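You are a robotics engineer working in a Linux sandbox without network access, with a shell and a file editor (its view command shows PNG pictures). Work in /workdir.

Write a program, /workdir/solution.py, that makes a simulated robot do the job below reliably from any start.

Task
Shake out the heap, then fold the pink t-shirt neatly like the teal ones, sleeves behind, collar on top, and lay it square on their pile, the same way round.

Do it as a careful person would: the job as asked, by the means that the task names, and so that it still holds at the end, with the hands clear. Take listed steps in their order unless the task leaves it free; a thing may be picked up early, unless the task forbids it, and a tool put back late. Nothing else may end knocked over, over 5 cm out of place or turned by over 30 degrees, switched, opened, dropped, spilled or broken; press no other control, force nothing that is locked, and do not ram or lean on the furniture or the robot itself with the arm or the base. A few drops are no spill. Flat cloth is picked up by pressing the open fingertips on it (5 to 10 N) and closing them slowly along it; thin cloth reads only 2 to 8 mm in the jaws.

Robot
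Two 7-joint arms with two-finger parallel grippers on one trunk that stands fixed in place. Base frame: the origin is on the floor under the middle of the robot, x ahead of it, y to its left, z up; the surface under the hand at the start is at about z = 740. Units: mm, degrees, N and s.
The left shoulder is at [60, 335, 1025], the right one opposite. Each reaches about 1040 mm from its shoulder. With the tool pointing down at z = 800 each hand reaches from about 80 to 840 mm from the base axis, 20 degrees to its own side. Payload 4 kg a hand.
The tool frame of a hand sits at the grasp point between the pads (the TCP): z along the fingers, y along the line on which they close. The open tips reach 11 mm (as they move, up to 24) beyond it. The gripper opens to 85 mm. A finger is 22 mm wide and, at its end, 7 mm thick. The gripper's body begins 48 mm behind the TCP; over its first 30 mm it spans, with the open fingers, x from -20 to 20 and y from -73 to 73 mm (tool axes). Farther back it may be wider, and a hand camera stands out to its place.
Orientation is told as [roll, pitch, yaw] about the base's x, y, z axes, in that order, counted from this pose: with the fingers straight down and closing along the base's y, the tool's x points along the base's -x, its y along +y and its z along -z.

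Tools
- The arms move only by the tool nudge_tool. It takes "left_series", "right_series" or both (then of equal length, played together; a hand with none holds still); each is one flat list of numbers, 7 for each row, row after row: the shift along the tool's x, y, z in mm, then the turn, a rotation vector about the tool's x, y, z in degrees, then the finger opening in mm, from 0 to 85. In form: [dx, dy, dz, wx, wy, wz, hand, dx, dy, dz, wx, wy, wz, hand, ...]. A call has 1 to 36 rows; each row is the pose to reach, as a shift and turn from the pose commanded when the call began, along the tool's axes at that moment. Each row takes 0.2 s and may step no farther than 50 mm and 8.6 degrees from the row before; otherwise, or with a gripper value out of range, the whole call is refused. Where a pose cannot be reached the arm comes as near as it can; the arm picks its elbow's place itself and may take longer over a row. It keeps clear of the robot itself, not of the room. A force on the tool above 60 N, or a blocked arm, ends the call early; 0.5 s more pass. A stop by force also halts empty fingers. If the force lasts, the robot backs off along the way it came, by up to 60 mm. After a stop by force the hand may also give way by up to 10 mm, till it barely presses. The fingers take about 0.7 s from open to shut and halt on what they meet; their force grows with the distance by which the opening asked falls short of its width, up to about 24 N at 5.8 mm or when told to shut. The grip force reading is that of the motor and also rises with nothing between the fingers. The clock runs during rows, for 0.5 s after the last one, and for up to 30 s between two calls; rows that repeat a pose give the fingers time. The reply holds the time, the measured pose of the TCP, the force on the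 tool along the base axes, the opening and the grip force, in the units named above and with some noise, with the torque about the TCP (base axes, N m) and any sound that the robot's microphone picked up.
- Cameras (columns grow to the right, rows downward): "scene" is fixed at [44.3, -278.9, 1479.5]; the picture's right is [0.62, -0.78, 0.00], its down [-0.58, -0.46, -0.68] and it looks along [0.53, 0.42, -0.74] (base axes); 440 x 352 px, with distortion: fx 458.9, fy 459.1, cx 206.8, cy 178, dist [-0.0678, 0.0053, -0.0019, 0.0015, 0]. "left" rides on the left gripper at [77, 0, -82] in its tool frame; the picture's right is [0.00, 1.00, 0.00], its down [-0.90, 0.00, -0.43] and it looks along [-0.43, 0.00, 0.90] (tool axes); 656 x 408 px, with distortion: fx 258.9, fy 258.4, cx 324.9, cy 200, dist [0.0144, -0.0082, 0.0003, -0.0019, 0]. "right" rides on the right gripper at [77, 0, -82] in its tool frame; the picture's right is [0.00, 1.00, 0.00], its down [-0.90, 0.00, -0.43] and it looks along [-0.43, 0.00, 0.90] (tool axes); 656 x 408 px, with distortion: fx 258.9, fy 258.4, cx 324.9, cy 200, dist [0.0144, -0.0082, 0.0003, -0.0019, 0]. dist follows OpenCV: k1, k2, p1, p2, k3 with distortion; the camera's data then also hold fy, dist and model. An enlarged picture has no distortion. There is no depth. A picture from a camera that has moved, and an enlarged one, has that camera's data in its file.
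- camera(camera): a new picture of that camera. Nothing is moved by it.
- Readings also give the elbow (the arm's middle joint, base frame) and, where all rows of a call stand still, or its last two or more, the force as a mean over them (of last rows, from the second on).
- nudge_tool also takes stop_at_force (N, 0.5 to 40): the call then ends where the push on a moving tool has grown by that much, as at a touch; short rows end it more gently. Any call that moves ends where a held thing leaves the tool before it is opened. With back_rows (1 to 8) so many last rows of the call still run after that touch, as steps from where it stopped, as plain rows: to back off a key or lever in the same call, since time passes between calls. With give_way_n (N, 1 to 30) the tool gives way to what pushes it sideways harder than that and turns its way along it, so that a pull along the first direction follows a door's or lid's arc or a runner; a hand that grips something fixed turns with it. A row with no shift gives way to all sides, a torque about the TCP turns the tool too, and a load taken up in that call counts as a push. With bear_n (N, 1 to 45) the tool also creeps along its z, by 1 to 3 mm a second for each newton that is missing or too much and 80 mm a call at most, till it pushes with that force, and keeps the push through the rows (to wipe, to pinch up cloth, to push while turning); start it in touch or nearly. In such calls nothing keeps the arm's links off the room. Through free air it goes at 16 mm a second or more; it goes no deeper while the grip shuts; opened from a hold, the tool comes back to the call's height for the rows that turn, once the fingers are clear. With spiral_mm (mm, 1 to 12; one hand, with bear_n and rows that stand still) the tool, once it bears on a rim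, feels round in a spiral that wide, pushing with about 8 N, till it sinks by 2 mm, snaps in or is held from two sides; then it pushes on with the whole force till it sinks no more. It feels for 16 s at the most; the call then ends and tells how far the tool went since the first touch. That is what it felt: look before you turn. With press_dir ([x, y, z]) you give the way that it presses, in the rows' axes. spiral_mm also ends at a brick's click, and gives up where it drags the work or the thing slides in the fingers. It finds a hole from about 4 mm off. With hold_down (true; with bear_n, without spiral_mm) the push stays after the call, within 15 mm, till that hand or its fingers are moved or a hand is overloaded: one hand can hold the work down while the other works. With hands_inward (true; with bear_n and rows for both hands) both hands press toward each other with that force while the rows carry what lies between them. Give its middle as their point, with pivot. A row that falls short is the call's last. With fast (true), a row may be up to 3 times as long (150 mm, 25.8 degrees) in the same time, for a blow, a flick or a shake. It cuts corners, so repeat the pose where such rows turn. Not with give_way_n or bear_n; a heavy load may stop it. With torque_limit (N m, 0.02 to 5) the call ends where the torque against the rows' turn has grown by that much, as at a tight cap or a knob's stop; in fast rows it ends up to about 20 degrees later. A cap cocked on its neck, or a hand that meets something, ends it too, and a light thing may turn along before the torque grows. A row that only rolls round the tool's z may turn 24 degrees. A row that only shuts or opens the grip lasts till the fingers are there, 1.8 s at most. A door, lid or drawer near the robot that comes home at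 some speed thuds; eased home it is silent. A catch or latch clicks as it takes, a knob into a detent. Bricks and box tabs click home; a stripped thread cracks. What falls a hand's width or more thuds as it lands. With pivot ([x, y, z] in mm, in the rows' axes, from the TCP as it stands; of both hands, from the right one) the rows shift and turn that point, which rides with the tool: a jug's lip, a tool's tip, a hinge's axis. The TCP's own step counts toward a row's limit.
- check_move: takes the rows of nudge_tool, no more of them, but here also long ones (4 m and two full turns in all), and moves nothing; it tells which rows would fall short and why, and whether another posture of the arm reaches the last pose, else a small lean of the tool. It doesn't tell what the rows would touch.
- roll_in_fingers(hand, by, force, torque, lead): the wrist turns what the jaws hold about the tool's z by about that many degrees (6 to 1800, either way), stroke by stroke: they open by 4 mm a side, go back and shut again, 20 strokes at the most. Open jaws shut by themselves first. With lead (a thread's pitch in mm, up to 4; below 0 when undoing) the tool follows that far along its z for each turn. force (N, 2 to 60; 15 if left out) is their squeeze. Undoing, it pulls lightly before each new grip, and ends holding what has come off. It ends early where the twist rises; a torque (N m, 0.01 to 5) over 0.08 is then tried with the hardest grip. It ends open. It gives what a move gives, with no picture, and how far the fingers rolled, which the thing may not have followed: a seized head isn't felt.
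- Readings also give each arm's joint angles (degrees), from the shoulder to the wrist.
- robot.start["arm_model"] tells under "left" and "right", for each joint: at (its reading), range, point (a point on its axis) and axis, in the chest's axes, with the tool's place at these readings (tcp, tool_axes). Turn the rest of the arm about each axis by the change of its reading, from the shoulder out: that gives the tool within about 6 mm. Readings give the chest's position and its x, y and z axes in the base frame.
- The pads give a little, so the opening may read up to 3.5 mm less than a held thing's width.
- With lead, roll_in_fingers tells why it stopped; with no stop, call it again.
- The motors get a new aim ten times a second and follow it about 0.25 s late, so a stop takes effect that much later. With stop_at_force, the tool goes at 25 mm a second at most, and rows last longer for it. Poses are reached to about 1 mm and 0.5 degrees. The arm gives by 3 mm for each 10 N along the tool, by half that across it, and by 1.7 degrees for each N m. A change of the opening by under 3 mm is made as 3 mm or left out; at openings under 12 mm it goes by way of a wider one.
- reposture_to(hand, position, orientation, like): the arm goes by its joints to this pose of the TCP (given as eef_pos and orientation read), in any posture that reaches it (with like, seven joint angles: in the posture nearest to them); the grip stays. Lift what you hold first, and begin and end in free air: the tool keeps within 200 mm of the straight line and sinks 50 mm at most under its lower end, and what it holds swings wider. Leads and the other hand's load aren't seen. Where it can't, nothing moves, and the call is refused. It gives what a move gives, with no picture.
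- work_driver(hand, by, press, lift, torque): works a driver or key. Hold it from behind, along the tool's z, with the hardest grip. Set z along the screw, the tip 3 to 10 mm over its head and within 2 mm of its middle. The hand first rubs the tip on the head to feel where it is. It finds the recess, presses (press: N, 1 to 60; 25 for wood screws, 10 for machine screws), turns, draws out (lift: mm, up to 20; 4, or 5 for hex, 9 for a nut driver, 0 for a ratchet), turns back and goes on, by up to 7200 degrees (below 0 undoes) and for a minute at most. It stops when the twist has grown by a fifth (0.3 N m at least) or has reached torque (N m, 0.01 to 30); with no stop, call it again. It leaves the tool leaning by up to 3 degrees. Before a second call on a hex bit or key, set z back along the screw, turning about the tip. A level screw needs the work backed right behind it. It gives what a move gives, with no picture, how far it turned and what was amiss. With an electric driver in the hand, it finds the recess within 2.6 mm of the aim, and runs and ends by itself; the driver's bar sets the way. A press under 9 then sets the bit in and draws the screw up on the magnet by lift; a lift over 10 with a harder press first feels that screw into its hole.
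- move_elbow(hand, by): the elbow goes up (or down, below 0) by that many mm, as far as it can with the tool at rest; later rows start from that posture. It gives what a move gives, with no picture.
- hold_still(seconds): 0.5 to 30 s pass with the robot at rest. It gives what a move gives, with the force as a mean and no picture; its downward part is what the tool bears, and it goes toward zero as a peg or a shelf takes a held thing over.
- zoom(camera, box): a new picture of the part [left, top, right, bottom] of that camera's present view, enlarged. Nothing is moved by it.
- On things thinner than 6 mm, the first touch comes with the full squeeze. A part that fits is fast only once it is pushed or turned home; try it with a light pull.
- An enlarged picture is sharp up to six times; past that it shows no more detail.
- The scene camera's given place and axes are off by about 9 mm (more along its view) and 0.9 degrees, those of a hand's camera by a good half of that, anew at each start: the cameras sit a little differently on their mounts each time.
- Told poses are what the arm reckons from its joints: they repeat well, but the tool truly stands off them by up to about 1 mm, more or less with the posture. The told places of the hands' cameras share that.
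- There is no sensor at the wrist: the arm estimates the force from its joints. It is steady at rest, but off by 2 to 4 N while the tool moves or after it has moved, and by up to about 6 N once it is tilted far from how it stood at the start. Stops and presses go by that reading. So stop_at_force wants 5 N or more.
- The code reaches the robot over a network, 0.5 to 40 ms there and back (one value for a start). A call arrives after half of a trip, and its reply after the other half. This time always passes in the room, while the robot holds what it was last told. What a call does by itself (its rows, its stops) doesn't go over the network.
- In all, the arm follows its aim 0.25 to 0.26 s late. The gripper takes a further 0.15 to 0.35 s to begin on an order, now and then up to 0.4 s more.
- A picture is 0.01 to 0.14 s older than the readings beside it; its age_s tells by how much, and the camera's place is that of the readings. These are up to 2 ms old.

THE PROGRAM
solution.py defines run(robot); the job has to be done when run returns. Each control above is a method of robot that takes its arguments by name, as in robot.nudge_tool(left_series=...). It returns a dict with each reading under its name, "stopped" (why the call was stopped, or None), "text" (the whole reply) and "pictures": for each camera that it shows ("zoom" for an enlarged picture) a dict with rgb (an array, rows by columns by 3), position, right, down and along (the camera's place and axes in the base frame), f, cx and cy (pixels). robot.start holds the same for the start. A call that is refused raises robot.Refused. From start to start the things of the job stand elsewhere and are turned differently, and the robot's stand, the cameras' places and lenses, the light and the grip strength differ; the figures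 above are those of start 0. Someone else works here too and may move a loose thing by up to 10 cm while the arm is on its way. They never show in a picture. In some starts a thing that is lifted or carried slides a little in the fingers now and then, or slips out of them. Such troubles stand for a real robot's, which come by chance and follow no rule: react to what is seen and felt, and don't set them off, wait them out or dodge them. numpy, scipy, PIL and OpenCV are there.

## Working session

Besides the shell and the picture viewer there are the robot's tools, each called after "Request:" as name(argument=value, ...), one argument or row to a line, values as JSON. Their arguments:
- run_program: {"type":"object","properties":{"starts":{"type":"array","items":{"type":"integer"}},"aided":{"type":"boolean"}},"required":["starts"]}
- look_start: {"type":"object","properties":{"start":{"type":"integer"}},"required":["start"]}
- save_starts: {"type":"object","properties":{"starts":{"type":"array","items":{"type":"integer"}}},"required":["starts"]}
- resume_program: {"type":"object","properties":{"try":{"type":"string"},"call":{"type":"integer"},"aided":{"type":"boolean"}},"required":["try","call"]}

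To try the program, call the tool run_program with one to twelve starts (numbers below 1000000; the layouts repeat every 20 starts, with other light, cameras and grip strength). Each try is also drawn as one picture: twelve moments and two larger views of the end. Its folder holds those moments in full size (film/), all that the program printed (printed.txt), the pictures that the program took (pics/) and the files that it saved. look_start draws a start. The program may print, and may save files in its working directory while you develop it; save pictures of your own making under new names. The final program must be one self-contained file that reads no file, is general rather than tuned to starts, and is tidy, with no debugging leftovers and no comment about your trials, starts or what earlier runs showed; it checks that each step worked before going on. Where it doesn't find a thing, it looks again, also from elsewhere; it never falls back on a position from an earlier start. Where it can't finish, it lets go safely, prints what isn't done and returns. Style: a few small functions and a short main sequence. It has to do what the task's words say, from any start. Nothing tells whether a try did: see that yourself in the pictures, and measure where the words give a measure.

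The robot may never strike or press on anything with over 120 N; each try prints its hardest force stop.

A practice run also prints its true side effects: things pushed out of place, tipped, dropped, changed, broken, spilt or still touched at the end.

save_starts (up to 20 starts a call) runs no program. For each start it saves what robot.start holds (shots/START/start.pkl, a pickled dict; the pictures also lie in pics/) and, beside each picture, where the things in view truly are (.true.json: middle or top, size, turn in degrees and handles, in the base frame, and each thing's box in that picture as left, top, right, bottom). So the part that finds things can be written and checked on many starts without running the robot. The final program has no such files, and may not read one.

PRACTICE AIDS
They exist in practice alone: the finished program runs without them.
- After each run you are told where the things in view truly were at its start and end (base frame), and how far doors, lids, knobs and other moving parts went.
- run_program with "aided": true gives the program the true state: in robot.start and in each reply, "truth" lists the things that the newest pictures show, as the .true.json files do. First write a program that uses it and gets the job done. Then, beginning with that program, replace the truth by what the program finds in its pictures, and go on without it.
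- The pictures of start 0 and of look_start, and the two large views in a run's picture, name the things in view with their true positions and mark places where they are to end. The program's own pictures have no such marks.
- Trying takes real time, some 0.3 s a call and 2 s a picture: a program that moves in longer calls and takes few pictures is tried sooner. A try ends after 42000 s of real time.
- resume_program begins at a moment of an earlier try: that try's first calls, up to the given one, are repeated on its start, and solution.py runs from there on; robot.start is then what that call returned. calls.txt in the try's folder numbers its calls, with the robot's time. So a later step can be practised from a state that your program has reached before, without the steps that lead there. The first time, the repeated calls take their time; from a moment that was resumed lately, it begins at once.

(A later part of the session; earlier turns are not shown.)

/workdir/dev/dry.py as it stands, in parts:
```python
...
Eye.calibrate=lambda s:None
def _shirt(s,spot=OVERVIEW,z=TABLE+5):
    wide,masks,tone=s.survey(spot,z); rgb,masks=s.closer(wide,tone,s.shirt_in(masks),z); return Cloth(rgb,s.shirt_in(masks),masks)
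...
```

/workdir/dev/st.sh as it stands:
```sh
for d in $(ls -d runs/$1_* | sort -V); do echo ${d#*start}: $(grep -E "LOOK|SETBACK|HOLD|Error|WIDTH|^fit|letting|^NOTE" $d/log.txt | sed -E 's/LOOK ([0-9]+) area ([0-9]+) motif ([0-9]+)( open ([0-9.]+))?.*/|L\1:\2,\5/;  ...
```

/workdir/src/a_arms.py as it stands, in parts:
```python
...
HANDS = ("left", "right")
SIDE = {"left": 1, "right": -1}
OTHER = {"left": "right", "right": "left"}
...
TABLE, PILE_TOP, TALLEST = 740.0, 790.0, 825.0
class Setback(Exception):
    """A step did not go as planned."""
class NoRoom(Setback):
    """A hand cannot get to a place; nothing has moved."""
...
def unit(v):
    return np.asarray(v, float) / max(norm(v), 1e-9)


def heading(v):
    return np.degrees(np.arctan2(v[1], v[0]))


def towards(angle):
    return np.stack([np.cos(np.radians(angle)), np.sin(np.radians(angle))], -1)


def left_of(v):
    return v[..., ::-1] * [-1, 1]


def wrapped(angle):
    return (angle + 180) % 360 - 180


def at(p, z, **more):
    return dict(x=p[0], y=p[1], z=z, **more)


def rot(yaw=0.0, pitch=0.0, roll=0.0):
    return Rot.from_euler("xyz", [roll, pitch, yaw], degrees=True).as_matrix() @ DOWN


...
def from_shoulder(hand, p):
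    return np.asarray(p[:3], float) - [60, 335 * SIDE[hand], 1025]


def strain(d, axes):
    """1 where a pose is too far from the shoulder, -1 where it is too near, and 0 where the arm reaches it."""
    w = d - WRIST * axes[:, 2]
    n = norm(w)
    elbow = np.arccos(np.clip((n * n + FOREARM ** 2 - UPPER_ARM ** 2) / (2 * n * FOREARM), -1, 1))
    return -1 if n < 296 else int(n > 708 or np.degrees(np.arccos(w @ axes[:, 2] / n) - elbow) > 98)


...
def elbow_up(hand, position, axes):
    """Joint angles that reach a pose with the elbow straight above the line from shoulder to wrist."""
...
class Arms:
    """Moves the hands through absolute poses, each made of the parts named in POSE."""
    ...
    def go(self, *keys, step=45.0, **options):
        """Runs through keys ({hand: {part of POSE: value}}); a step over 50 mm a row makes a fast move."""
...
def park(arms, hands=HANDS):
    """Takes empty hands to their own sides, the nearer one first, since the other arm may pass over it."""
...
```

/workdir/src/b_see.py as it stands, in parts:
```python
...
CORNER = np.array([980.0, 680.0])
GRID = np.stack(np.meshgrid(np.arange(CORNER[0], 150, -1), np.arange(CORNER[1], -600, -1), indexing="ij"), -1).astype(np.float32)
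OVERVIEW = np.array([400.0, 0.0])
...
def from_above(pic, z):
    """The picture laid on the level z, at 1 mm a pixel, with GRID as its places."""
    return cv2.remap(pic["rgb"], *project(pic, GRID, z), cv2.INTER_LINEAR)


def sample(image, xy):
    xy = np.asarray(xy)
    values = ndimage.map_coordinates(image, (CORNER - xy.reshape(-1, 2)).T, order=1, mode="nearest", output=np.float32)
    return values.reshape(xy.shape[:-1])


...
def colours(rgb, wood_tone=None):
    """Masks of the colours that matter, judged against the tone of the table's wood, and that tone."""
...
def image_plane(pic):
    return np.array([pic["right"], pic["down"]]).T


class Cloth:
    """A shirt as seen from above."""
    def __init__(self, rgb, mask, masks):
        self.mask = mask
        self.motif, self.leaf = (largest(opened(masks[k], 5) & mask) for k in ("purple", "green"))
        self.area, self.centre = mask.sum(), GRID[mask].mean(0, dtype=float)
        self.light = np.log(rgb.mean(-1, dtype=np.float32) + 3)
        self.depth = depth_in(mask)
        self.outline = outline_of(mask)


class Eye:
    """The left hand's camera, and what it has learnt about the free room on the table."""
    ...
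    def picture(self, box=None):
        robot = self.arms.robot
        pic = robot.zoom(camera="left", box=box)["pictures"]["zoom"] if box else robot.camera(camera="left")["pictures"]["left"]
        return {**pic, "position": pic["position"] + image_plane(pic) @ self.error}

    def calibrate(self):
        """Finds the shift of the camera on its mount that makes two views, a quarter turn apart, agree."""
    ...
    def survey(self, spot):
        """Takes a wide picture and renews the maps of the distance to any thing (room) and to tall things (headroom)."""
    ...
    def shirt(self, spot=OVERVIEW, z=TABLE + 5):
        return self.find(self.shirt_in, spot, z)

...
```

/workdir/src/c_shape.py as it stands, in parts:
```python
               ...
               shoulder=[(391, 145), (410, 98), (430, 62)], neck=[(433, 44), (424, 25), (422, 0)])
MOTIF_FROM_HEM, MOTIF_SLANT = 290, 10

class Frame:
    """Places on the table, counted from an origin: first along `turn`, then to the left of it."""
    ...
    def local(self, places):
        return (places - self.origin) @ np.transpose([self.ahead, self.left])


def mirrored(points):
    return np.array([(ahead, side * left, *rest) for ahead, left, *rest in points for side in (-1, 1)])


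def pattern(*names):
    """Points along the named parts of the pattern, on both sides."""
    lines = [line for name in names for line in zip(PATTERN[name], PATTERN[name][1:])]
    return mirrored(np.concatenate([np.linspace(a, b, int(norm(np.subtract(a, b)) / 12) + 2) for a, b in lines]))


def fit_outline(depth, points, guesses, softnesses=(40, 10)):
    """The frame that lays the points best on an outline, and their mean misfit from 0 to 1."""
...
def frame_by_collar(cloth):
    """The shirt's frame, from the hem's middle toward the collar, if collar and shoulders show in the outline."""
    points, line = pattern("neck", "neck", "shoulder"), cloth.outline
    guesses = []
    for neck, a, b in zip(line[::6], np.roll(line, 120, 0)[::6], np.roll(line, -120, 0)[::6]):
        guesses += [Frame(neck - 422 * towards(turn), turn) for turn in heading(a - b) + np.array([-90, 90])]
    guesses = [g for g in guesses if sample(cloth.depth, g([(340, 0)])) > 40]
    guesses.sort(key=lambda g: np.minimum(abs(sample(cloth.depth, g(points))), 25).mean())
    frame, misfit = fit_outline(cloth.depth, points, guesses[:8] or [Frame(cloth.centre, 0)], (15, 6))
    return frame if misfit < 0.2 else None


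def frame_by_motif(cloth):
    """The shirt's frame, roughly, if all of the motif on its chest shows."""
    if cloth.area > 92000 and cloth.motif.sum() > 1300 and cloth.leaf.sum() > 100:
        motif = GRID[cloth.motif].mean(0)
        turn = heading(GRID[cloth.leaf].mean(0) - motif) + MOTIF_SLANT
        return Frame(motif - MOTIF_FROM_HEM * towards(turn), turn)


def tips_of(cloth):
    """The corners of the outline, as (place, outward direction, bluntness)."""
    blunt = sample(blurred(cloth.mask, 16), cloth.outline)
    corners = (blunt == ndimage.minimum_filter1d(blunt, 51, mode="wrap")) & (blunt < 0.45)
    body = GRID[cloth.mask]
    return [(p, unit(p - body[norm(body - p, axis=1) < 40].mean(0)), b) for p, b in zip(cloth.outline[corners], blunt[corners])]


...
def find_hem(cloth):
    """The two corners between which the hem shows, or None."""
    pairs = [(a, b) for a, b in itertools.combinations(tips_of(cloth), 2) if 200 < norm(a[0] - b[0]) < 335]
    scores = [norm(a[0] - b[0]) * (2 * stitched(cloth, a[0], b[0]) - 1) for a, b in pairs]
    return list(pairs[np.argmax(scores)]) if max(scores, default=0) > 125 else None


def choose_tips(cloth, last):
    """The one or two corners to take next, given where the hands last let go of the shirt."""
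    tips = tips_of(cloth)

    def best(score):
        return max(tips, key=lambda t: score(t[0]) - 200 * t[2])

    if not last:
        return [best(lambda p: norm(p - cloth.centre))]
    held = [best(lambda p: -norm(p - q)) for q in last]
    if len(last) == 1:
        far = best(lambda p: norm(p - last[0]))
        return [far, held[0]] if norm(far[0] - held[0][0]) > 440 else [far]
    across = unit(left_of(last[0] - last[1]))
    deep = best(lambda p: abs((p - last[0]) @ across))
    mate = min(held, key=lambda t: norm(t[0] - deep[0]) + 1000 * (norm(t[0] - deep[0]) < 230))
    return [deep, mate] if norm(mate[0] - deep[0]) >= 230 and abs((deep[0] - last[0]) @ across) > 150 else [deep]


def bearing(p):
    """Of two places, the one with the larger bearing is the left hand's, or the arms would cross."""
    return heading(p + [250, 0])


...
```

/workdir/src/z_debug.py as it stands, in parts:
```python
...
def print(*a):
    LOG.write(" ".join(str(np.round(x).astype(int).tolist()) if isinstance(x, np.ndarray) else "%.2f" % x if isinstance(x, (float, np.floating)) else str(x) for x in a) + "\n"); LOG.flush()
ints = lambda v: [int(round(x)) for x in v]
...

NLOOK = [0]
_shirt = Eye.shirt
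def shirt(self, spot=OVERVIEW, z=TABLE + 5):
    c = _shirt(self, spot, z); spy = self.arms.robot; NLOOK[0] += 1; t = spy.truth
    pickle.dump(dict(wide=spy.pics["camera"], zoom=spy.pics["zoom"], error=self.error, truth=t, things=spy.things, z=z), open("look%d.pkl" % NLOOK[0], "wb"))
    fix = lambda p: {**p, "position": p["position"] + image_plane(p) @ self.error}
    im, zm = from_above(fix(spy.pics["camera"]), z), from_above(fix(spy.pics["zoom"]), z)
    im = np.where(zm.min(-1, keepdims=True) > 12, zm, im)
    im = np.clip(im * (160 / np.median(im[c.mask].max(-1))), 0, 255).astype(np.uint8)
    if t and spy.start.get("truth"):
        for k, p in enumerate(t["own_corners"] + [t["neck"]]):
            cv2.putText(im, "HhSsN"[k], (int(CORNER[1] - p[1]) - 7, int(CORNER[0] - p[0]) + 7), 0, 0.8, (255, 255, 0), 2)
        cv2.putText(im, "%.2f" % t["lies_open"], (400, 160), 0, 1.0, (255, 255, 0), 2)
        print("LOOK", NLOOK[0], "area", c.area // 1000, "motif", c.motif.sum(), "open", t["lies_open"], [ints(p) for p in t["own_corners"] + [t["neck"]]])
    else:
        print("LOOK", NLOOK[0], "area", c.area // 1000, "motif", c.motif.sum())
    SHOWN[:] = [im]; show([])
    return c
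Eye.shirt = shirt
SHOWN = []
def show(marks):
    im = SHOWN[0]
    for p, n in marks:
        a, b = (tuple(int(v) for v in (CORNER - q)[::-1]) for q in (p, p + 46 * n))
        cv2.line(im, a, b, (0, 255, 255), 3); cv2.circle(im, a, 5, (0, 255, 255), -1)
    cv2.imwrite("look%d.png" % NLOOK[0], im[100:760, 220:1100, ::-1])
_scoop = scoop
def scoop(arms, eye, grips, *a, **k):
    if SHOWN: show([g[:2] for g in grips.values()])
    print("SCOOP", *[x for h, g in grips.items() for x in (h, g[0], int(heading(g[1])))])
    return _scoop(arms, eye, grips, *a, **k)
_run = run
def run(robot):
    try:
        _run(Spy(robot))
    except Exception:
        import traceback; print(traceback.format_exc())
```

View /workdir/view/a.png

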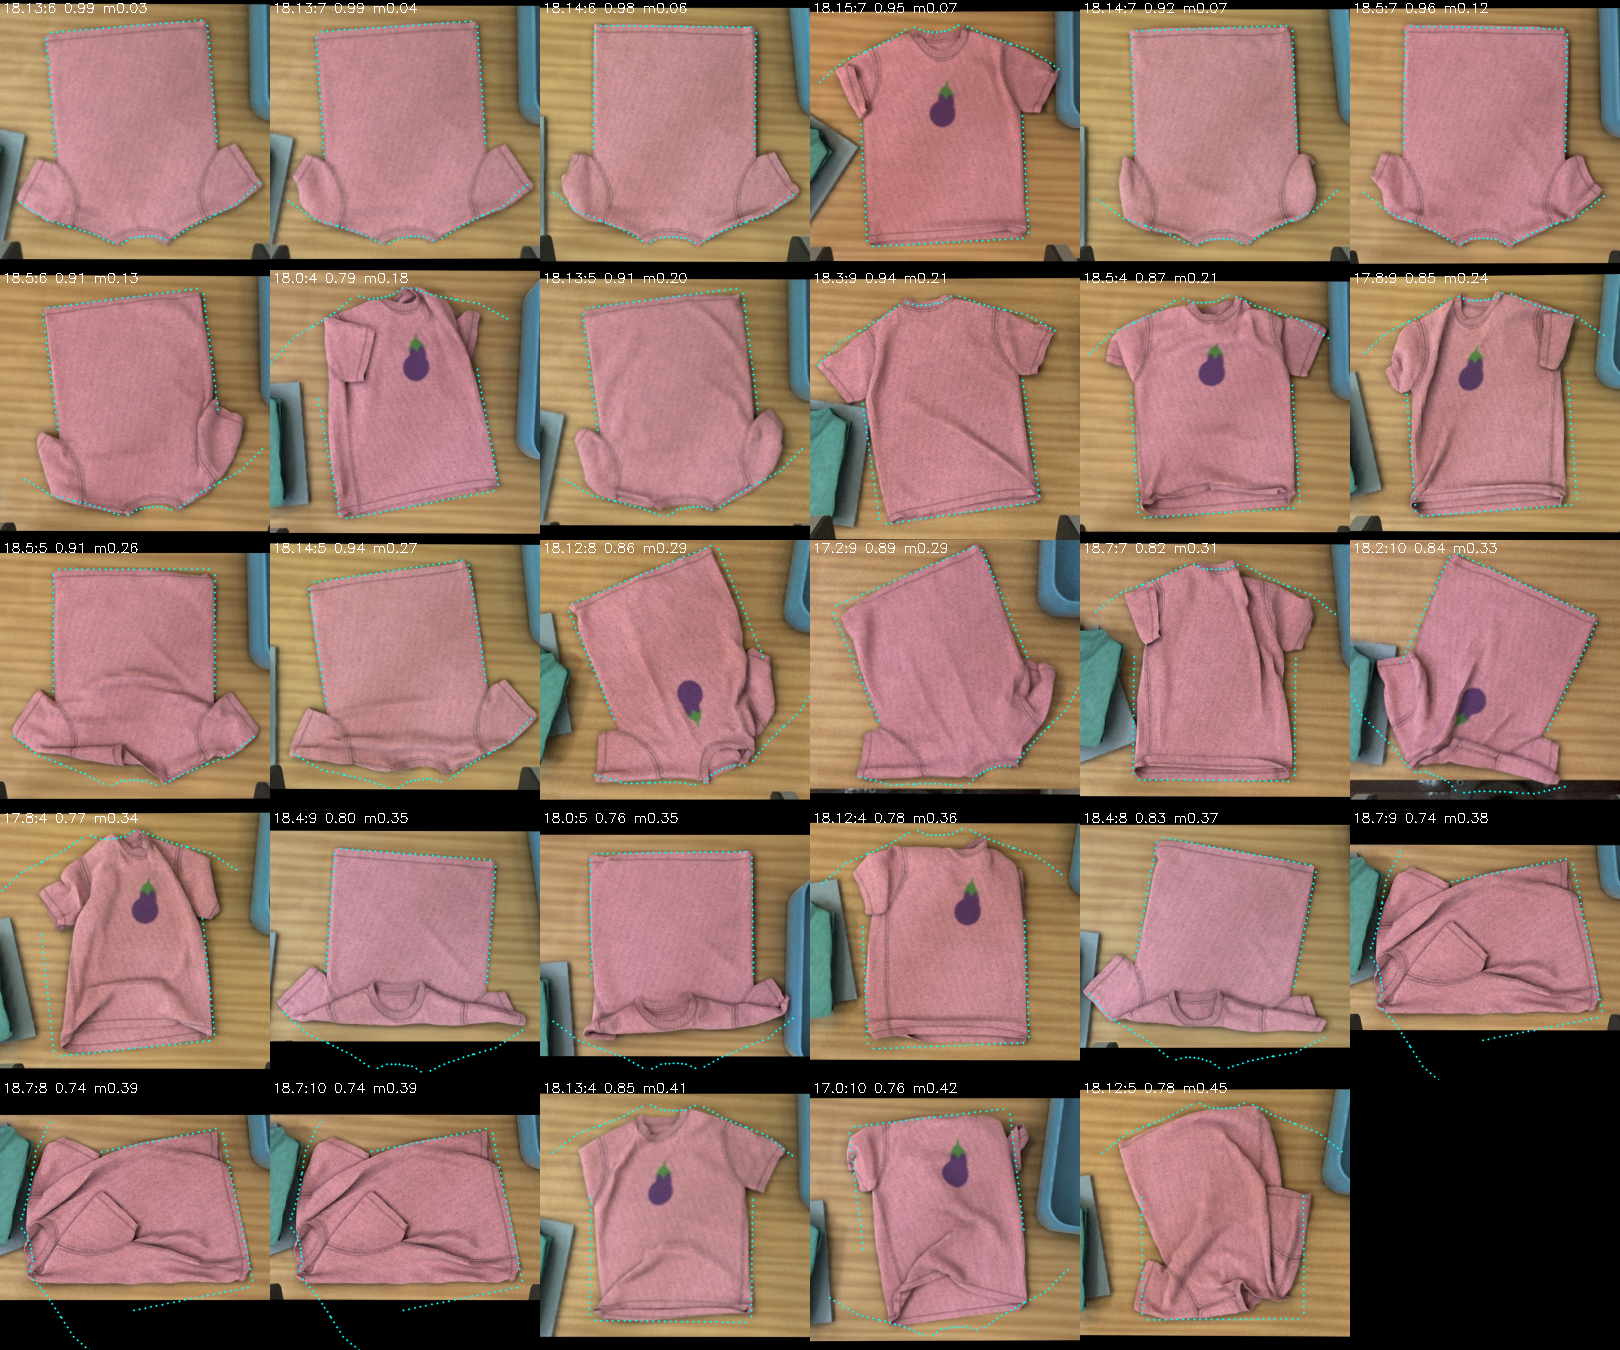

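```bash
cd /workdir; python3 - <<'E'
s=open('src/c_shape.py').read()
a=s.index('def frame_by_motif'); b=s.index('def tips_of')
s=s[:a]+'''def frame_by_body(cloth):
    """The shirt's frame, if most of its outline is that of the flat shirt."""
    guesses = [Frame(cloth.centre - 225 * towards(turn), turn) for turn in range(0, 360, 30)]
    frame, misfit = fit_outline(cloth.depth, pattern(*BODY), guesses)
    return frame if misfit < 0.3 and cloth.area > 125000 else None


def frame_by_motif(cloth):
    """The shirt's frame, roughly, if all of the motif on its chest shows."""
    if cloth.area > 92000 and cloth.motif.sum() > 1300 and cloth.leaf.sum() > 100:
        motif = GRID[cloth.motif].mean(0)
        turn = heading(GRID[cloth.leaf].mean(0) - motif) + MOTIF_SLANT
        return Frame(motif - MOTIF_FROM_HEM * towards(turn), turn)


def to_edge(cloth, start, direction):
    return np.argmax(sample(cloth.depth, start + np.arange(500)[:, None] * direction) < 0)


def ready_to_fold(cloth, frame, slack):
    """Whether the shirt lies flat on its face, collar toward the robot and sleeves out."""
    sleeves = min(to_edge(cloth, frame((SLEEVE_END, 0)), side * frame.left) for side in (-1, 1))
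    return (not cloth.face_up and abs(frame.turn) > 148 and sleeves > max(215 - 10 * slack, 175)
            and abs(sample(cloth.depth, frame(pattern(*BODY)))).max() < min(9 + slack, 15))


def box_of(cloth, turn):
    """The rectangle round a folded shirt: a frame at its middle, within 45 degrees of `turn`, and its length and width."""
    body = GRID[cloth.mask][::5]
    boxes = [(frame, np.percentile(frame.local(body), (1.5, 98.5), axis=0))
             for frame in (Frame(cloth.centre, turn + t) for t in np.arange(-45, 45, 0.5))]
    frame, (low, high) = min(boxes, key=lambda box: np.prod(box[1][1] - box[1][0]))
    return Frame(frame((low + high) / 2), frame.turn), (high - low) / 0.96


'''+s[b:]
s=s.replace('''MOTIF_FROM_HEM, MOTIF_SLANT = 290, 10''','''BODY = ("hem", "side", "shoulder", "neck")
SLEEVE_END, MOTIF_FROM_HEM, MOTIF_SLANT = 305, 290, 10''')
s=s[:s.index('def choose_tips')].rstrip()+'\n'
open('src/c_shape.py','w').write(s)

s=open('src/b_see.py').read()
s=s.replace('''        self.area, self.centre = mask.sum()''','''        self.face_up = self.motif.sum() > 300
        self.area, self.centre = mask.sum()''')
open('src/b_see.py','w').write(s)
E
cat > src/d_hands.py <<'E'


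# ---------------------------------------------------------------- taking hold and letting go

def finger_length(opening):
    return np.interp(opening, (0, 30, 50, 70, 85), (23.7, 23.3, 20.9, 16, 11))


def has_room(eye, place, axes, opening):
    """Whether a hand with its fingertips on the table stays clear of the things round it."""
    fingers = [(side * x, opening / 2 + y, z) for side in (-1, 1) for x, y, z in ((11, 8, 22), (12, 26, -8), (20, 32, -45))]
    parts = mirrored(fingers + [(102, 25, -62)]) @ axes.T + [*place, 0] - axes[:, 2] * finger_length(opening)
    room = np.where(parts[:, 2] < PILE_TOP - TABLE + 8, sample(eye.room, parts[:, :2]), sample(eye.headroom, parts[:, :2]))
    return parts[-1, 2] > 35 and room[parts[:, 2] < TALLEST - TABLE + 10].min() > 10


def leaves_room(axes, to_mate):
    """Whether a hand keeps its camera and wrist to its own half of the way to the other hand."""
    reach = (np.array([(102, 0, -82), (0, 0, -250)]) @ axes.T)[:, :2] @ unit(to_mate)
    return all(reach + [22, 60] < norm(to_mate) / 2)


def level_grip(eye, hand, grips, opening):
    """Yaw and pitch that close the jaws along a grip's direction with both tips level, as nearly as reach and room allow."""
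    inner, outward = grips[hand]
    to_mate = grips[OTHER[hand]][0] - inner if len(grips) == 2 else None
    liked_yaw = 180 * SIDE[hand] if to_mate is None else 90 * SIDE[hand] + wrapped(heading(to_mate) + 90 * SIDE[hand])
    stances = []
    for swing, pitch, flip in itertools.product(range(-60, 61, 10), range(-42, 43, 6), (-90, 90)):
        yaw = 140 * SIDE[hand] + wrapped(heading(outward) + swing + flip - 140 * SIDE[hand])
        stances.append((abs(swing) + abs(pitch) / 2 + abs(yaw - liked_yaw) / 6, swing, yaw, pitch))
    for _, swing, yaw, pitch in sorted(stances):
        axes, middle = rot(yaw, pitch), inner + towards(heading(outward) + swing) * opening / 2
        place = [*middle, TABLE] - 24 * axes[:, 2]
        if (not any(strain(from_shoulder(hand, place) * k, axes) for k in (0.98, 1.008))
                and (to_mate is None or leaves_room(axes, to_mate))
                and has_room(eye, middle, axes, opening) and abs(elbow_up(hand, place, axes)[6]) < 145):
            return yaw, pitch
    raise NoRoom("the %s hand has no room to take hold" % hand)


def scoop_path(inner, outward, yaw, pitch, opening, level, thickness):
    """Poses in which one finger rests on the cloth at `inner` while the other sweeps the edge up against it."""
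    side = np.sign(rot(yaw)[:2, 1] @ outward)
    roll = -side * np.degrees(np.arcsin(thickness / opening))
    axes = rot(yaw, pitch, roll)
    grips = opening * np.array([1, 1, 0.8, 0.6, 0.4, 0.2, 0, 0, 0])
    path = []
    for i, (lagging, grip) in enumerate(zip(grips, grips[1:])):
        resting, sweeping = (axes @ [0, k * side * lagging / 2, finger_length(lagging)] for k in (-1, 1))
        z = level - 1.5 - sweeping[2] + 10 * abs(np.sin(np.radians(pitch))) + 0.6 * thickness * (1 - lagging / opening) ** 2
        path.append(at(inner - resting[:2], z, yaw=yaw + 0.7 * (i % 2), pitch=pitch, roll=roll, grip=grip))
    return path


def scoop(arms, eye, grips, opening=46, thickness=0.0, level=TABLE):
    """Takes hold of the cloth; grips is {hand: (place of the inner finger, outward direction[, yaw, pitch])}."""
    paths = {h: scoop_path(inner, outward, *(stance or level_grip(eye, h, grips, opening)), opening, level, thickness)
             for h, (inner, outward, *stance) in grips.items()}
    park(arms, [h for h in HANDS if len(grips) == 2 or h not in grips])
    for h in sorted(paths, key=lambda h: -paths[h][0]["x"]):
        arms.place(h, **{**paths[h][0], "z": 930})
    arms.go({h: {**path[0], "z": level + 125} for h, path in paths.items()}, step=120)
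    arms.go({h: {**path[0], "z": path[0]["z"] + 15} for h, path in paths.items()},
            *[dict(zip(paths, keys)) for keys in zip(*paths.values())])
    if not all(arms.holds(h) for h in grips):
        raise Setback("the jaws closed on nothing")


def let_go(arms, hands, ahead, opening=24):
    """Opens the hands and wipes them off forward, so that the edge they held falls flat."""
    start = {h: arms.pose[h].copy() for h in hands}
    arms.go(*[{h: at(start[h][:2] + s * ahead, start[h][2] + z, grip=opening) for h in hands}
              for s, z in ((1, 1), (2, 2), (4, 4), (20, 12), (34, 45), (34, 90))])


def span(arms):
    """Middle, turn and length of the line from the right hand to the left."""
    left, right = (arms.pose[h][:2] for h in HANDS)
    return (left + right) / 2, wrapped(heading(left - right) - 90), norm(left - right)


def abreast(arms, middle, z, turn, width, upright=False):
    """Both hands side by side, facing along `turn`; they turn with the line between them."""
    key = {}
    for h in HANDS:
        yaw = SIDE[h] * np.clip(SIDE[h] * (arms.pose[h][3] + turn - span(arms)[1]), 30, 235)
        key[h] = at(middle + SIDE[h] * left_of(towards(turn)) * width / 2, z, yaw=yaw)
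        if upright:
            camera_inward = max(np.sin(np.radians(SIDE[h] * (yaw - turn))), 0)
            key[h].update(pitch=camera_inward * max(280 - width, 0) / 4, roll=0)
    return key


def roomiest(eye, shape, xs, ys, turns, liking):
    """The frame in which the points of shape (ahead, left, room wanted) lack the least room."""
    x, y, turn = (v.reshape(-1, 1) for v in np.meshgrid(xs, ys, turns))
    ahead, left, wanted = np.transpose(shape)
    origin, d = np.stack([x, y], -1), towards(turn)
    lack = np.maximum(wanted - sample(eye.room, origin + ahead[:, None] * d + left[:, None] * left_of(d)), 0)
    best = np.argmin((lack ** 2).sum(1) + liking(x, y, turn)[:, 0])
    return Frame(origin[best, 0], float(turn[best, 0]))


# ---------------------------------------------------------------- shaking and laying down

def hand_track(width):
    """Where the hands come low as they lay the shirt down, with the room that they want there."""
    return mirrored([(ahead, width / 2, 50) for ahead in range(-35, 150, 30)])


def lay_down(arms, eye, stance, end, width, way):
    """Draws the hanging shirt along `way` (ahead of `end`, height) onto the table; gives where the hands let go."""
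    low = np.clip(950 - 4 * sample(eye.room, end(hand_track(width)[:, :2])).min(), 774, 880)
    keys = [stance(end((ahead, 0)), max(z, low)) for ahead, z in way + [(170, 900), (45, 800), (0, 0)]]
    arms.go(keys[0], step=100)
    arms.go(*keys[1:], step=100)
    let_go(arms, list(keys[0]), -end.ahead)
    return [np.array([pose["x"], pose["y"]]) for pose in keys[-1].values()]


def trail_out(arms, eye, hand):
    """Shakes the shirt from one hand and draws it out on the table, its lowest corner farthest."""
    strip = [*hand_track(0), *mirrored([(ahead, 70, 25) for ahead in range(100, 560, 70)])]
    end = roomiest(eye, strip, range(320, 420, 20), range(-300, 60, 20), range(0, 50, 5),
                   lambda x, y, turn: (x - 320) * 3 + (turn - 30) ** 2 / 2 + abs(y + 180))
    top = np.array([560, end.origin[1] + 140])
    arms.go({hand: dict(z=max(arms.pose[hand][2], 900))}, {hand: at(top, 1320, yaw=180 * SIDE[hand], pitch=0, roll=0)},
            *[{hand: at(top - s * end.ahead, 1320 - s)} for s in (70, 0, 70, 0)], step=120)
    return lay_down(arms, eye, lambda p, z: {hand: at(p, z)}, end, 0, [(540, 1295), (290, 1080)])


def shake_between_hands(arms):
    """Lifts the shirt with both hands, pulls it taut between them and shakes it; gives the hands' distance."""
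    (start, turn, width), middle, height = span(arms), np.array([520, -20]), 1200
    arms.go(abreast(arms, start, 870, turn, width * 0.97), abreast(arms, start * 0.8 + middle * 0.2, 940, turn * 0.6, width * 0.95),
            abreast(arms, middle, height, 0, width * 0.95, upright=True), step=100)
    arms.go(abreast(arms, middle, height, 0, 540), stop_at_force=5)
    taut = span(arms)[2]
    arms.go(*[abreast(arms, middle + [s, 0], height - s, 0, taut - 24) for s in (0, 45, -20, 45, -20, 0)], step=140)
    return taut - 12


def spread_out(arms, eye, hold):
    """Shakes the shirt from two hands and lays it out, with room for what comes after that kind of hold."""
    width = shake_between_hands(arms)
    if hold == "turn":
        way = [(200, 1195), (190, 1000)]
        end = roomiest(eye, [*hand_track(width), *mirrored([(200, 170, 20)])], range(470, 640, 20), range(-40, 140, 20), [-88],
                       lambda x, y, turn: (x - 470) + abs(y - 40))
    else:
        way, nearest = [(470, 1195), (450, 1135)], 335
        shape = {"tips": [(ahead, min(width / 2, 185), 20) for ahead in (110, 220, 330)],
                 "hem": [(120, 157, 15), (250, 190, 15), (330, 215, 15), (380, 130, 40)],
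                 "shoulders": [(30, 245, 45), (120, 200, 15), (250, 162, 20), (360, 162, 65)]}[hold]
        end = roomiest(eye, [*hand_track(width), *mirrored(shape)], range(360 if hold == "shoulders" else 335, 400, 10),
                       range(-200, 120, 10), range(-18, 25, 3), lambda x, y, turn: 4 * x + turn ** 2 + y ** 2 / 40)
    return lay_down(arms, eye, lambda p, z: abreast(arms, p, z, end.turn, width), end, width, way)


def put_down(arms, eye):
    """After a setback: lays down whatever is still held, and parks the hands; gives where it was let go."""
    for attempt in range(4):
        try:
            holding = [h for h in HANDS if arms.holds(h)]
            if attempt == 0 and holding and arms.pose[holding[-1]][2] > 900:
                arms.go(*[{OTHER[holding[-1]]: dict(grip=40)}] * 3)
                park(arms, [OTHER[holding[-1]]])
                return trail_out(arms, eye, holding[-1])
            if attempt < 2 and holding:
                arms.go({h: dict(z=min(arms.pose[h][2], 880)) for h in holding})
            arms.go(*[{h: dict(grip=30) for h in HANDS}] * 3)
            for h in HANDS if attempt else ():
                arms.place(h, z=max(arms.pose[h][2], 930))
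            park(arms)
            break
        except Setback as why:
            print("While letting go:", why)
    return []
E
sed -i 's/way, nearest = \[(470, 1195), (450, 1135)\], 335/way = [(470, 1195), (450, 1135)]/' src/d_hands.py
cat > src/e_shake.py <<'E'


# ---------------------------------------------------------------- shaking out

def bearing(p):
    """Of two places, the one with the larger bearing is the left hand's, or the arms would cross."""
    return heading(p + [250, 0])


def by_bearing(tips):
    return sorted(tips, key=lambda tip: -bearing(tip[0]))


def tip_near(cloth, place):
    return min(tips_of(cloth), key=lambda tip: norm(tip[0] - place) + 200 * tip[2])


def promising_tips(cloth, places):
    """The one or two corners to take next, given where the hands last let go of the shirt."""
    def best(score):
        return max(tips_of(cloth), key=lambda tip: score(tip[0]) - 200 * tip[2])

    if not places:
        return [best(lambda p: norm(p - cloth.centre))]
    held = [tip_near(cloth, place) for place in places]
    if len(places) == 1:
        far = best(lambda p: norm(p - places[0]))
        return [far, held[0]] if norm(far[0] - held[0][0]) > 440 else [far]
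    across = unit(left_of(places[0] - places[1]))
    deep = best(lambda p: abs((p - places[0]) @ across))
    mate = min(held, key=lambda tip: norm(tip[0] - deep[0]) + 1000 * (norm(tip[0] - deep[0]) < 230))
    return [deep, mate] if norm(mate[0] - deep[0]) >= 230 and abs((deep[0] - places[0]) @ across) > 150 else [deep]


def tip_grips(cloth, tips):
    """Scoop grips for one corner, or for two (the left hand's first) with the jaws square to the line between them."""
    if len(tips) == 1:
        p, outward, _ = tips[0]
        return {"right" if p[1] < 150 else "left": (p - 27 * outward, outward)}
    across = unit(left_of(tips[0][0] - tips[1][0]))
    across *= np.sign((tips[0][0] - cloth.centre) @ across) or 1
    return {h: (p - 17 * outward - 15 * across, across) for h, (p, outward, _) in zip(HANDS, tips)}


def shoulder_grip(cloth, frame, side):
    """A grip on the shoulder's edge, narrow where the collar points away, since it would flop over between wide grips."""
    for out in (115, 105, 125, 95) if abs(frame.turn) < 110 else (165, 150, 135, 120, 105):
        start = frame((290, side * out))
        top = to_edge(cloth, start, frame.ahead)
        grip = start + (top - 26) * frame.ahead
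        if abs(290 + top - (447 - 0.41 * out)) < 32 and sample(cloth.depth, grip) > 15:
            return grip, frame.ahead
    outline = frame.local(cloth.outline) * [1, side]
    return cloth.outline[np.argmax(outline @ [1, 0.7])] - 22 * frame.ahead - 14 * side * frame.left, frame.ahead


def offers(cloth, frame, holds, places):
    """Ways to take the shirt next, the most promising first, as (kind of hold, grips)."""
    face, shoulders = 1 if cloth.face_up else -1, None
    if holds[-1:] == ["turn"] and len(places) == 2:
        yield "hem", tip_grips(cloth, [tip_near(cloth, place) for place in places[::-1]])
    if frame:
        shoulders = {h: shoulder_grip(cloth, frame, SIDE[h] * face) for h in HANDS}
        left, right = (shoulders[h][0] for h in HANDS)
        if norm(left - right) > 185 and bearing(left) > bearing(right) - 3 and holds[-3:] != ["shoulders"] * 3:
            yield "shoulders", shoulders
    hem = find_hem(cloth)
    if not hem and holds[-1:] == ["hem"] and holds[-2:] != ["hem"] * 2 and len(places) == 2:
        hem = [tip_near(cloth, place) for place in places]
    if hem and holds[-3:] != ["hem"] * 3:
        grips = tip_grips(cloth, by_bearing(hem))
        wrong_way = cloth.area > 95000 and face * (grips["left"][0] - grips["right"][0]) @ left_of(grips["left"][1]) > 0
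        yield "turn" if wrong_way and "turn" not in holds[-2:] else "hem", grips
    if shoulders and bearing(left) < bearing(right):
        yield "shoulders", dict(left=shoulders["right"], right=shoulders["left"])
    promising = promising_tips(cloth, places)
    yield "tips", tip_grips(cloth, by_bearing(promising))
    edges = [(p, unit(p - cloth.centre), 0) for p in cloth.outline[::60]]
    for tip in promising + sorted(tips_of(cloth), key=lambda tip: -norm(tip[0] - cloth.centre)) + edges:
        yield "tips", tip_grips(cloth, [tip])


def take_hold(arms, eye, choices, missed):
    """Takes the first choice that leaves the hands room and has not been missed twice; gives its kind."""
    for hold, grips in choices:
        places = [grip[0] for grip in grips.values()]
        if sum(all(min(norm(p - q) for q in miss) < 30 for p in places) for miss in missed) >= 2:
            continue
        if len(places) == 2 and norm(places[0] - places[1]) < 180:
            continue
        try:
            missed.append(places)
            scoop(arms, eye, grips, 42 if len(grips) == 1 else 48)
            return hold if len(grips) == 2 else "one"
        except NoRoom:
            missed.pop()
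    raise Setback("no edge of the shirt can be reached")


def shake_out(arms, eye):
    """Shakes the shirt and lays it down again till it lies flat on its face; gives its view and its frame."""
    holds, places, missed = [], [], []
    for _ in range(24):
        try:
            cloth = eye.shirt()
            body = frame_by_body(cloth)
            if body and ready_to_fold(cloth, body, max(holds.count("shoulders") - 1, 0)):
                return cloth, body
            frame = frame_by_collar(cloth) or body or frame_by_motif(cloth)
            hold = take_hold(arms, eye, offers(cloth, frame, holds, places), missed)
            places = []
            places = spread_out(arms, eye, hold) if hold != "one" else trail_out(arms, eye, next(filter(arms.holds, HANDS)))
            holds, missed = holds + [hold], []
        except Setback as why:
            print("While shaking out:", why)
            places = put_down(arms, eye) or places
    raise Setback("the shirt would not lie flat")
E
cat > src/f_fold.py <<'E'


# ---------------------------------------------------------------- folding and stacking

def carry_over(arms, shifts, rise, rows):
    """Carries the held edge along an arch by each hand's shift, to just above the cloth that it lands on."""
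    start = {h: arms.pose[h].copy() for h in shifts}
    arms.go(*[{h: at(start[h][:2] + (1 - np.cos(a)) / 2 * d, start[h][2] + rise * norm(d) / 2 * np.sin(a) + 7 * (1 - np.cos(a)))
               for h, d in shifts.items()} for a in np.linspace(0, np.pi, rows + 1)[1:]], step=49)


def fold_side(arms, eye, cloth, frame, side, width):
    """Folds one side with its sleeve onto the back, along a line half of `width` from the middle."""
    outward = side * frame.left
    near = "left" if outward[1] > 0 else "right"
    for inset in (26, 40, 55, 70):
        grips, shifts = {}, {}
        for h, along, depth, crease in ((near, SLEEVE_END, inset, width / 2 - 4), (OTHER[near], 18, 24, width / 2 + 2)):
            out = to_edge(cloth, frame((along, 0)), outward) - depth
            grips[h], shifts[h] = (frame((along, side * out)), outward), -2 * (out - crease) * outward
        try:
            scoop(arms, eye, grips, 44)
        except NoRoom:
            continue
        carry_over(arms, shifts, 0.7, 9)
        return let_go(arms, HANDS, -outward, 22)
    raise Setback("there is no room to fold a side")


def check_sides(eye, frame, folded, width):
    """Looks at the shirt again and checks the creases on the folded sides; gives its view and its frame."""
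    cloth, points = eye.shirt(frame((300, 0))), pattern(*BODY)
    points = points[np.all([side * points[:, 1] < width / 2 - 15 for side in folded], axis=0)]
    frame, misfit = fit_outline(cloth.depth, points, [frame])
    edges = [to_edge(cloth, frame((along, 0)), side * frame.left) for side in folded for along in range(30, 390, 25)]
    print("NOTE sides", misfit, np.array(edges))
    if misfit > 0.45 or max(abs(np.array(edges) - width / 2)) > 22:
        raise Setback("a side did not fold straight")
    return cloth, frame


def shoulder_to_shoulder(frame, along, out, pitch):
    """Grips side by side on the collar's end, leaning apart, for a frame that points along x or against it."""
    turn = wrapped(frame.turn + 180) if frame.ahead[0] < 0 else frame.turn
    return {h: (frame((along, 0)) + SIDE[h] * out * towards(turn + 90), frame.ahead, turn + 90 * SIDE[h], pitch) for h in HANDS}


def fold_in_half(arms, eye, cloth, frame):
    """Lays the shoulders on the hem, which brings the collar on top."""
    along = 200 + to_edge(cloth, frame((200, 0)), frame.ahead) - 34
    scoop(arms, eye, shoulder_to_shoulder(frame, along, 74, 28), 50, 4)
    carry_over(arms, {h: -along * frame.ahead for h in HANDS}, 0.85, 12)
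    let_go(arms, HANDS, -frame.ahead, 22)


def check_packet(cloth, turn, size):
    """Checks that the folded shirt is square, face up and of the given size; gives the frame at its middle and its size."""
    box, own_size = box_of(cloth, turn)
    stray = (abs(box.local(cloth.outline)) - own_size / 2).max()
    print("NOTE packet", box.origin, box.turn, own_size, size, stray, cloth.area / own_size.prod())
    if not cloth.face_up or max(abs(own_size - size)) > 22 or stray > 14 or cloth.area < 0.88 * own_size.prod():
        raise Setback("the shirt is not folded neatly")
    return box, own_size


def fold(arms, eye, cloth, frame, size):
    """Folds the flat shirt to the given size; gives where the packet should lie."""
    for folded in ([1], [1, -1]):
        fold_side(arms, eye, cloth, frame, folded[-1], size[1])
        cloth, frame = check_sides(eye, frame, folded, size[1])
    fold_in_half(arms, eye, cloth, frame)
    return Frame(frame((85, 0)), frame.turn + 180)


def carry_packet(arms, eye, box, length, level, goal, goal_level):
    """Lifts the folded shirt by its collar's end and lays it down with its middle at `goal`."""
    along = length / 2 - 64
    scoop(arms, eye, shoulder_to_shoulder(box, along, 66, 35), 74, 8, level)
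    middle, turn, width = span(arms)
    arms.go(*[abreast(arms, middle - back * box.ahead, level + z, turn, width) for back, z in ((30, 120), (90, 185), (150, 220))])
    way = [(-207, 160), (-192, 145), (-102, 135), (-42, 100), (-10, 60), (0, 41)]
    keys = [abreast(arms, goal((along + 12 + ahead, 0)), goal_level + z, goal.turn, width) for ahead, z in way]
    for h in HANDS:
        keys[0][h].update(roll=0, z=PILE_TOP + 165)
    arms.go(keys[0])
    arms.go(*keys[1:])
    let_go(arms, HANDS, goal.ahead, 35)


def stack(arms, eye, packet, pile, size):
    """Lays the folded shirt square on the pile, and again if it has not come to lie there."""
    pile, _ = box_of(eye.pile(pile.origin), pile.turn)
    box, own_size = check_packet(eye.shirt(packet.origin, TABLE + 10), packet.turn, size)
    print("NOTE pile", pile.origin, pile.turn)
    carry_packet(arms, eye, box, own_size[0], TABLE, pile, PILE_TOP)
    cloth = eye.shirt(pile.origin, PILE_TOP + 10)
    box, own_size = check_packet(cloth, pile.turn, size)
    print("NOTE placed", pile.local(box.origin), box.turn - pile.turn)
E
cat > src/g_main.py <<'E'


def run(robot):
    arms = Arms(robot)
    eye = Eye(arms)
    park(arms, ["right"])
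    eye.calibrate()
    pile, size = box_of(eye.pile(OVERVIEW + [0, 330]), 0)
    print("NOTE pile", pile.origin, pile.turn, size)
    for attempt in range(1):
        try:
            cloth, frame = shake_out(arms, eye)
            packet = fold(arms, eye, cloth, frame, size)
            stack(arms, eye, packet, pile, size)
            break
        except Setback as why:
            print("SETBACK", why)
            put_down(arms, eye)
    park(arms)
E
rm src/e_main.py
python3 - <<'E'
s=open('/workdir/src/z_debug.py').read()
a=s.index('NLOOK = [0]'); b=s.index('SHOWN = []')
s=s[:a]+'''NLOOK = [0]
_find = Eye.find
def find(self, pick, spot, z):
    c = _find(self, pick, spot, z); spy = self.arms.robot; NLOOK[0] += 1; t = spy.truth
    pickle.dump(dict(wide=spy.pics["camera"], zoom=spy.pics["zoom"], error=self.error, truth=t, things=spy.things, z=z, pile=pick == self.pile_in,
                     taken=np.packbits(self.taken)), open("look%d.pkl" % NLOOK[0], "wb"))
    fix = lambda p: {**p, "position": p["position"] + image_plane(p) @ self.error}
    im, zm = from_above(fix(spy.pics["camera"]), z), from_above(fix(spy.pics["zoom"]), z)
    im = np.where(zm.min(-1, keepdims=True) > 12, zm, im)
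    im = np.clip(im * (160 / np.median(im[c.mask].max(-1))), 0, 255).astype(np.uint8)
    im[abs(self.room) < 1.1] = (255, 0, 0)
    if t and spy.start.get("truth"):
        for k, p in enumerate(t["own_corners"] + [t["neck"]]):
            cv2.putText(im, "HhSsN"[k], (int(CORNER[1] - p[1]) - 7, int(CORNER[0] - p[0]) + 7), 0, 0.6, (255, 255, 0), 1)
        cv2.putText(im, "%.2f" % t["lies_open"], (400, 160), 0, 1.0, (255, 255, 0), 2)
        print("LOOK", NLOOK[0], "area", c.area // 1000, "motif", c.motif.sum(), "open", t["lies_open"], [ints(p) for p in t["own_corners"] + [t["neck"]]], [ints(p[:2]) for p in t["corners"]], t["top_z"])
    else:
        print("LOOK", NLOOK[0], "area", c.area // 1000, "motif", c.motif.sum())
    SHOWN[:] = [im]; show([])
    return c
Eye.find = find
_take = take_hold
def take_hold(*a):
    h = _take(*a); print("HOLD", h); return h
_shake = shake_between_hands
def shake_between_hands(arms):
    w = _shake(arms); print("WIDTH x", w); return w
'''+s[b:]
s=s.replace('''    if SHOWN: show([g[:2] for g in grips.values()])
    print("SCOOP", *[x for h, g in grips.items() for x in (h, g[0], int(heading(g[1])))])
    return _scoop(arms, eye, grips, *a, **k)''','''    print("SCOOP", *[x for h, g in grips.items() for x in (h, g[0], int(heading(g[1])))])
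    try:
        _scoop(arms, eye, grips, *a, **k)
    except NoRoom as e:
        print("NOTE noroom", str(e)[4:9]); grips = {}; raise
    finally:
        if SHOWN: show([g[:2] for g in grips.values()])''')
s=s.replace('im[100:760, 220:1100, ::-1]','im[100:760, 100:1120, ::-1]')
open('/workdir/src/z_debug.py','w').write(s)
s=open('/workdir/dev/dry.py').read()
s=s[:s.index('def _shirt')]+'''def _find(s,pick,spot,z):
    wide,tone=s.survey(spot); rgb=from_above(s.picture([0,0,1,1]),z); masks=colours(rgb,tone)[0]; return Cloth(rgb,pick(masks),masks)
Eye.find=_find
'''
open('/workdir/dev/dry.py','w').write(s)
s=open('/workdir/dev/st.sh').read().replace('LOOK|SETBACK|','LOOK|SETBACK|While|')
open('/workdir/dev/st.sh','w').write(s)
E
sh dev/mk.sh; grep -n "LOOK" runs/018_start13/log.txt | cut -c1-120; tail -12 runs/018_start13/calls.txt | cut -c1-100
```

```text
10:LOOK 1 area 29 motif 0 open 0.20 [[420, -9, 742], [438, -99, 742], [465, -130, 741], [447, 52, 741], [577, -68, 742]]
24:LOOK 2 area 45 motif 1002 open 0.31 [[724, 19, 748], [651, 63, 747], [397, -124, 741], [572, -9, 782], [379, -165, 77
45:LOOK 3 area 95 motif 0 open 0.63 [[315, 184, 751], [524, 60, 742], [522, -267, 746], [506, -55, 757], [362, -261, 746
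67:LOOK 4 area 130 motif 1826 open 0.85 [[338, 136, 761], [338, -134, 755], [665, -214, 749], [641, 119, 741], [722, 11,
88:LOOK 5 area 139 motif 0 open 0.91 [[713, 160, 742], [746, -145, 742], [455, -217, 741], [407, 126, 741], [327, -41, 7
110:LOOK 6 area 149 motif 0 open 0.99 [[698, 159, 742], [733, -164, 742], [399, -270, 749], [362, 202, 744], [300, -36, 
132:LOOK 7 area 149 motif 0 open 0.99 [[710, 154, 742], [737, -168, 742], [403, -275, 749], [395, 168, 741], [308, -32, 
110 265.4 s nudge_tool
111 267.8 s nudge_tool
112 271.6 s nudge_tool
113 273.5 s nudge_tool
114 274.6 s nudge_tool
115 275.6 s nudge_tool
116 279.3 s reposture_to
117 284.4 s reposture_to
118 288.4 s reposture_to
119 289.9 s nudge_tool
120 289.9 s camera
121 290.2 s zoom
```

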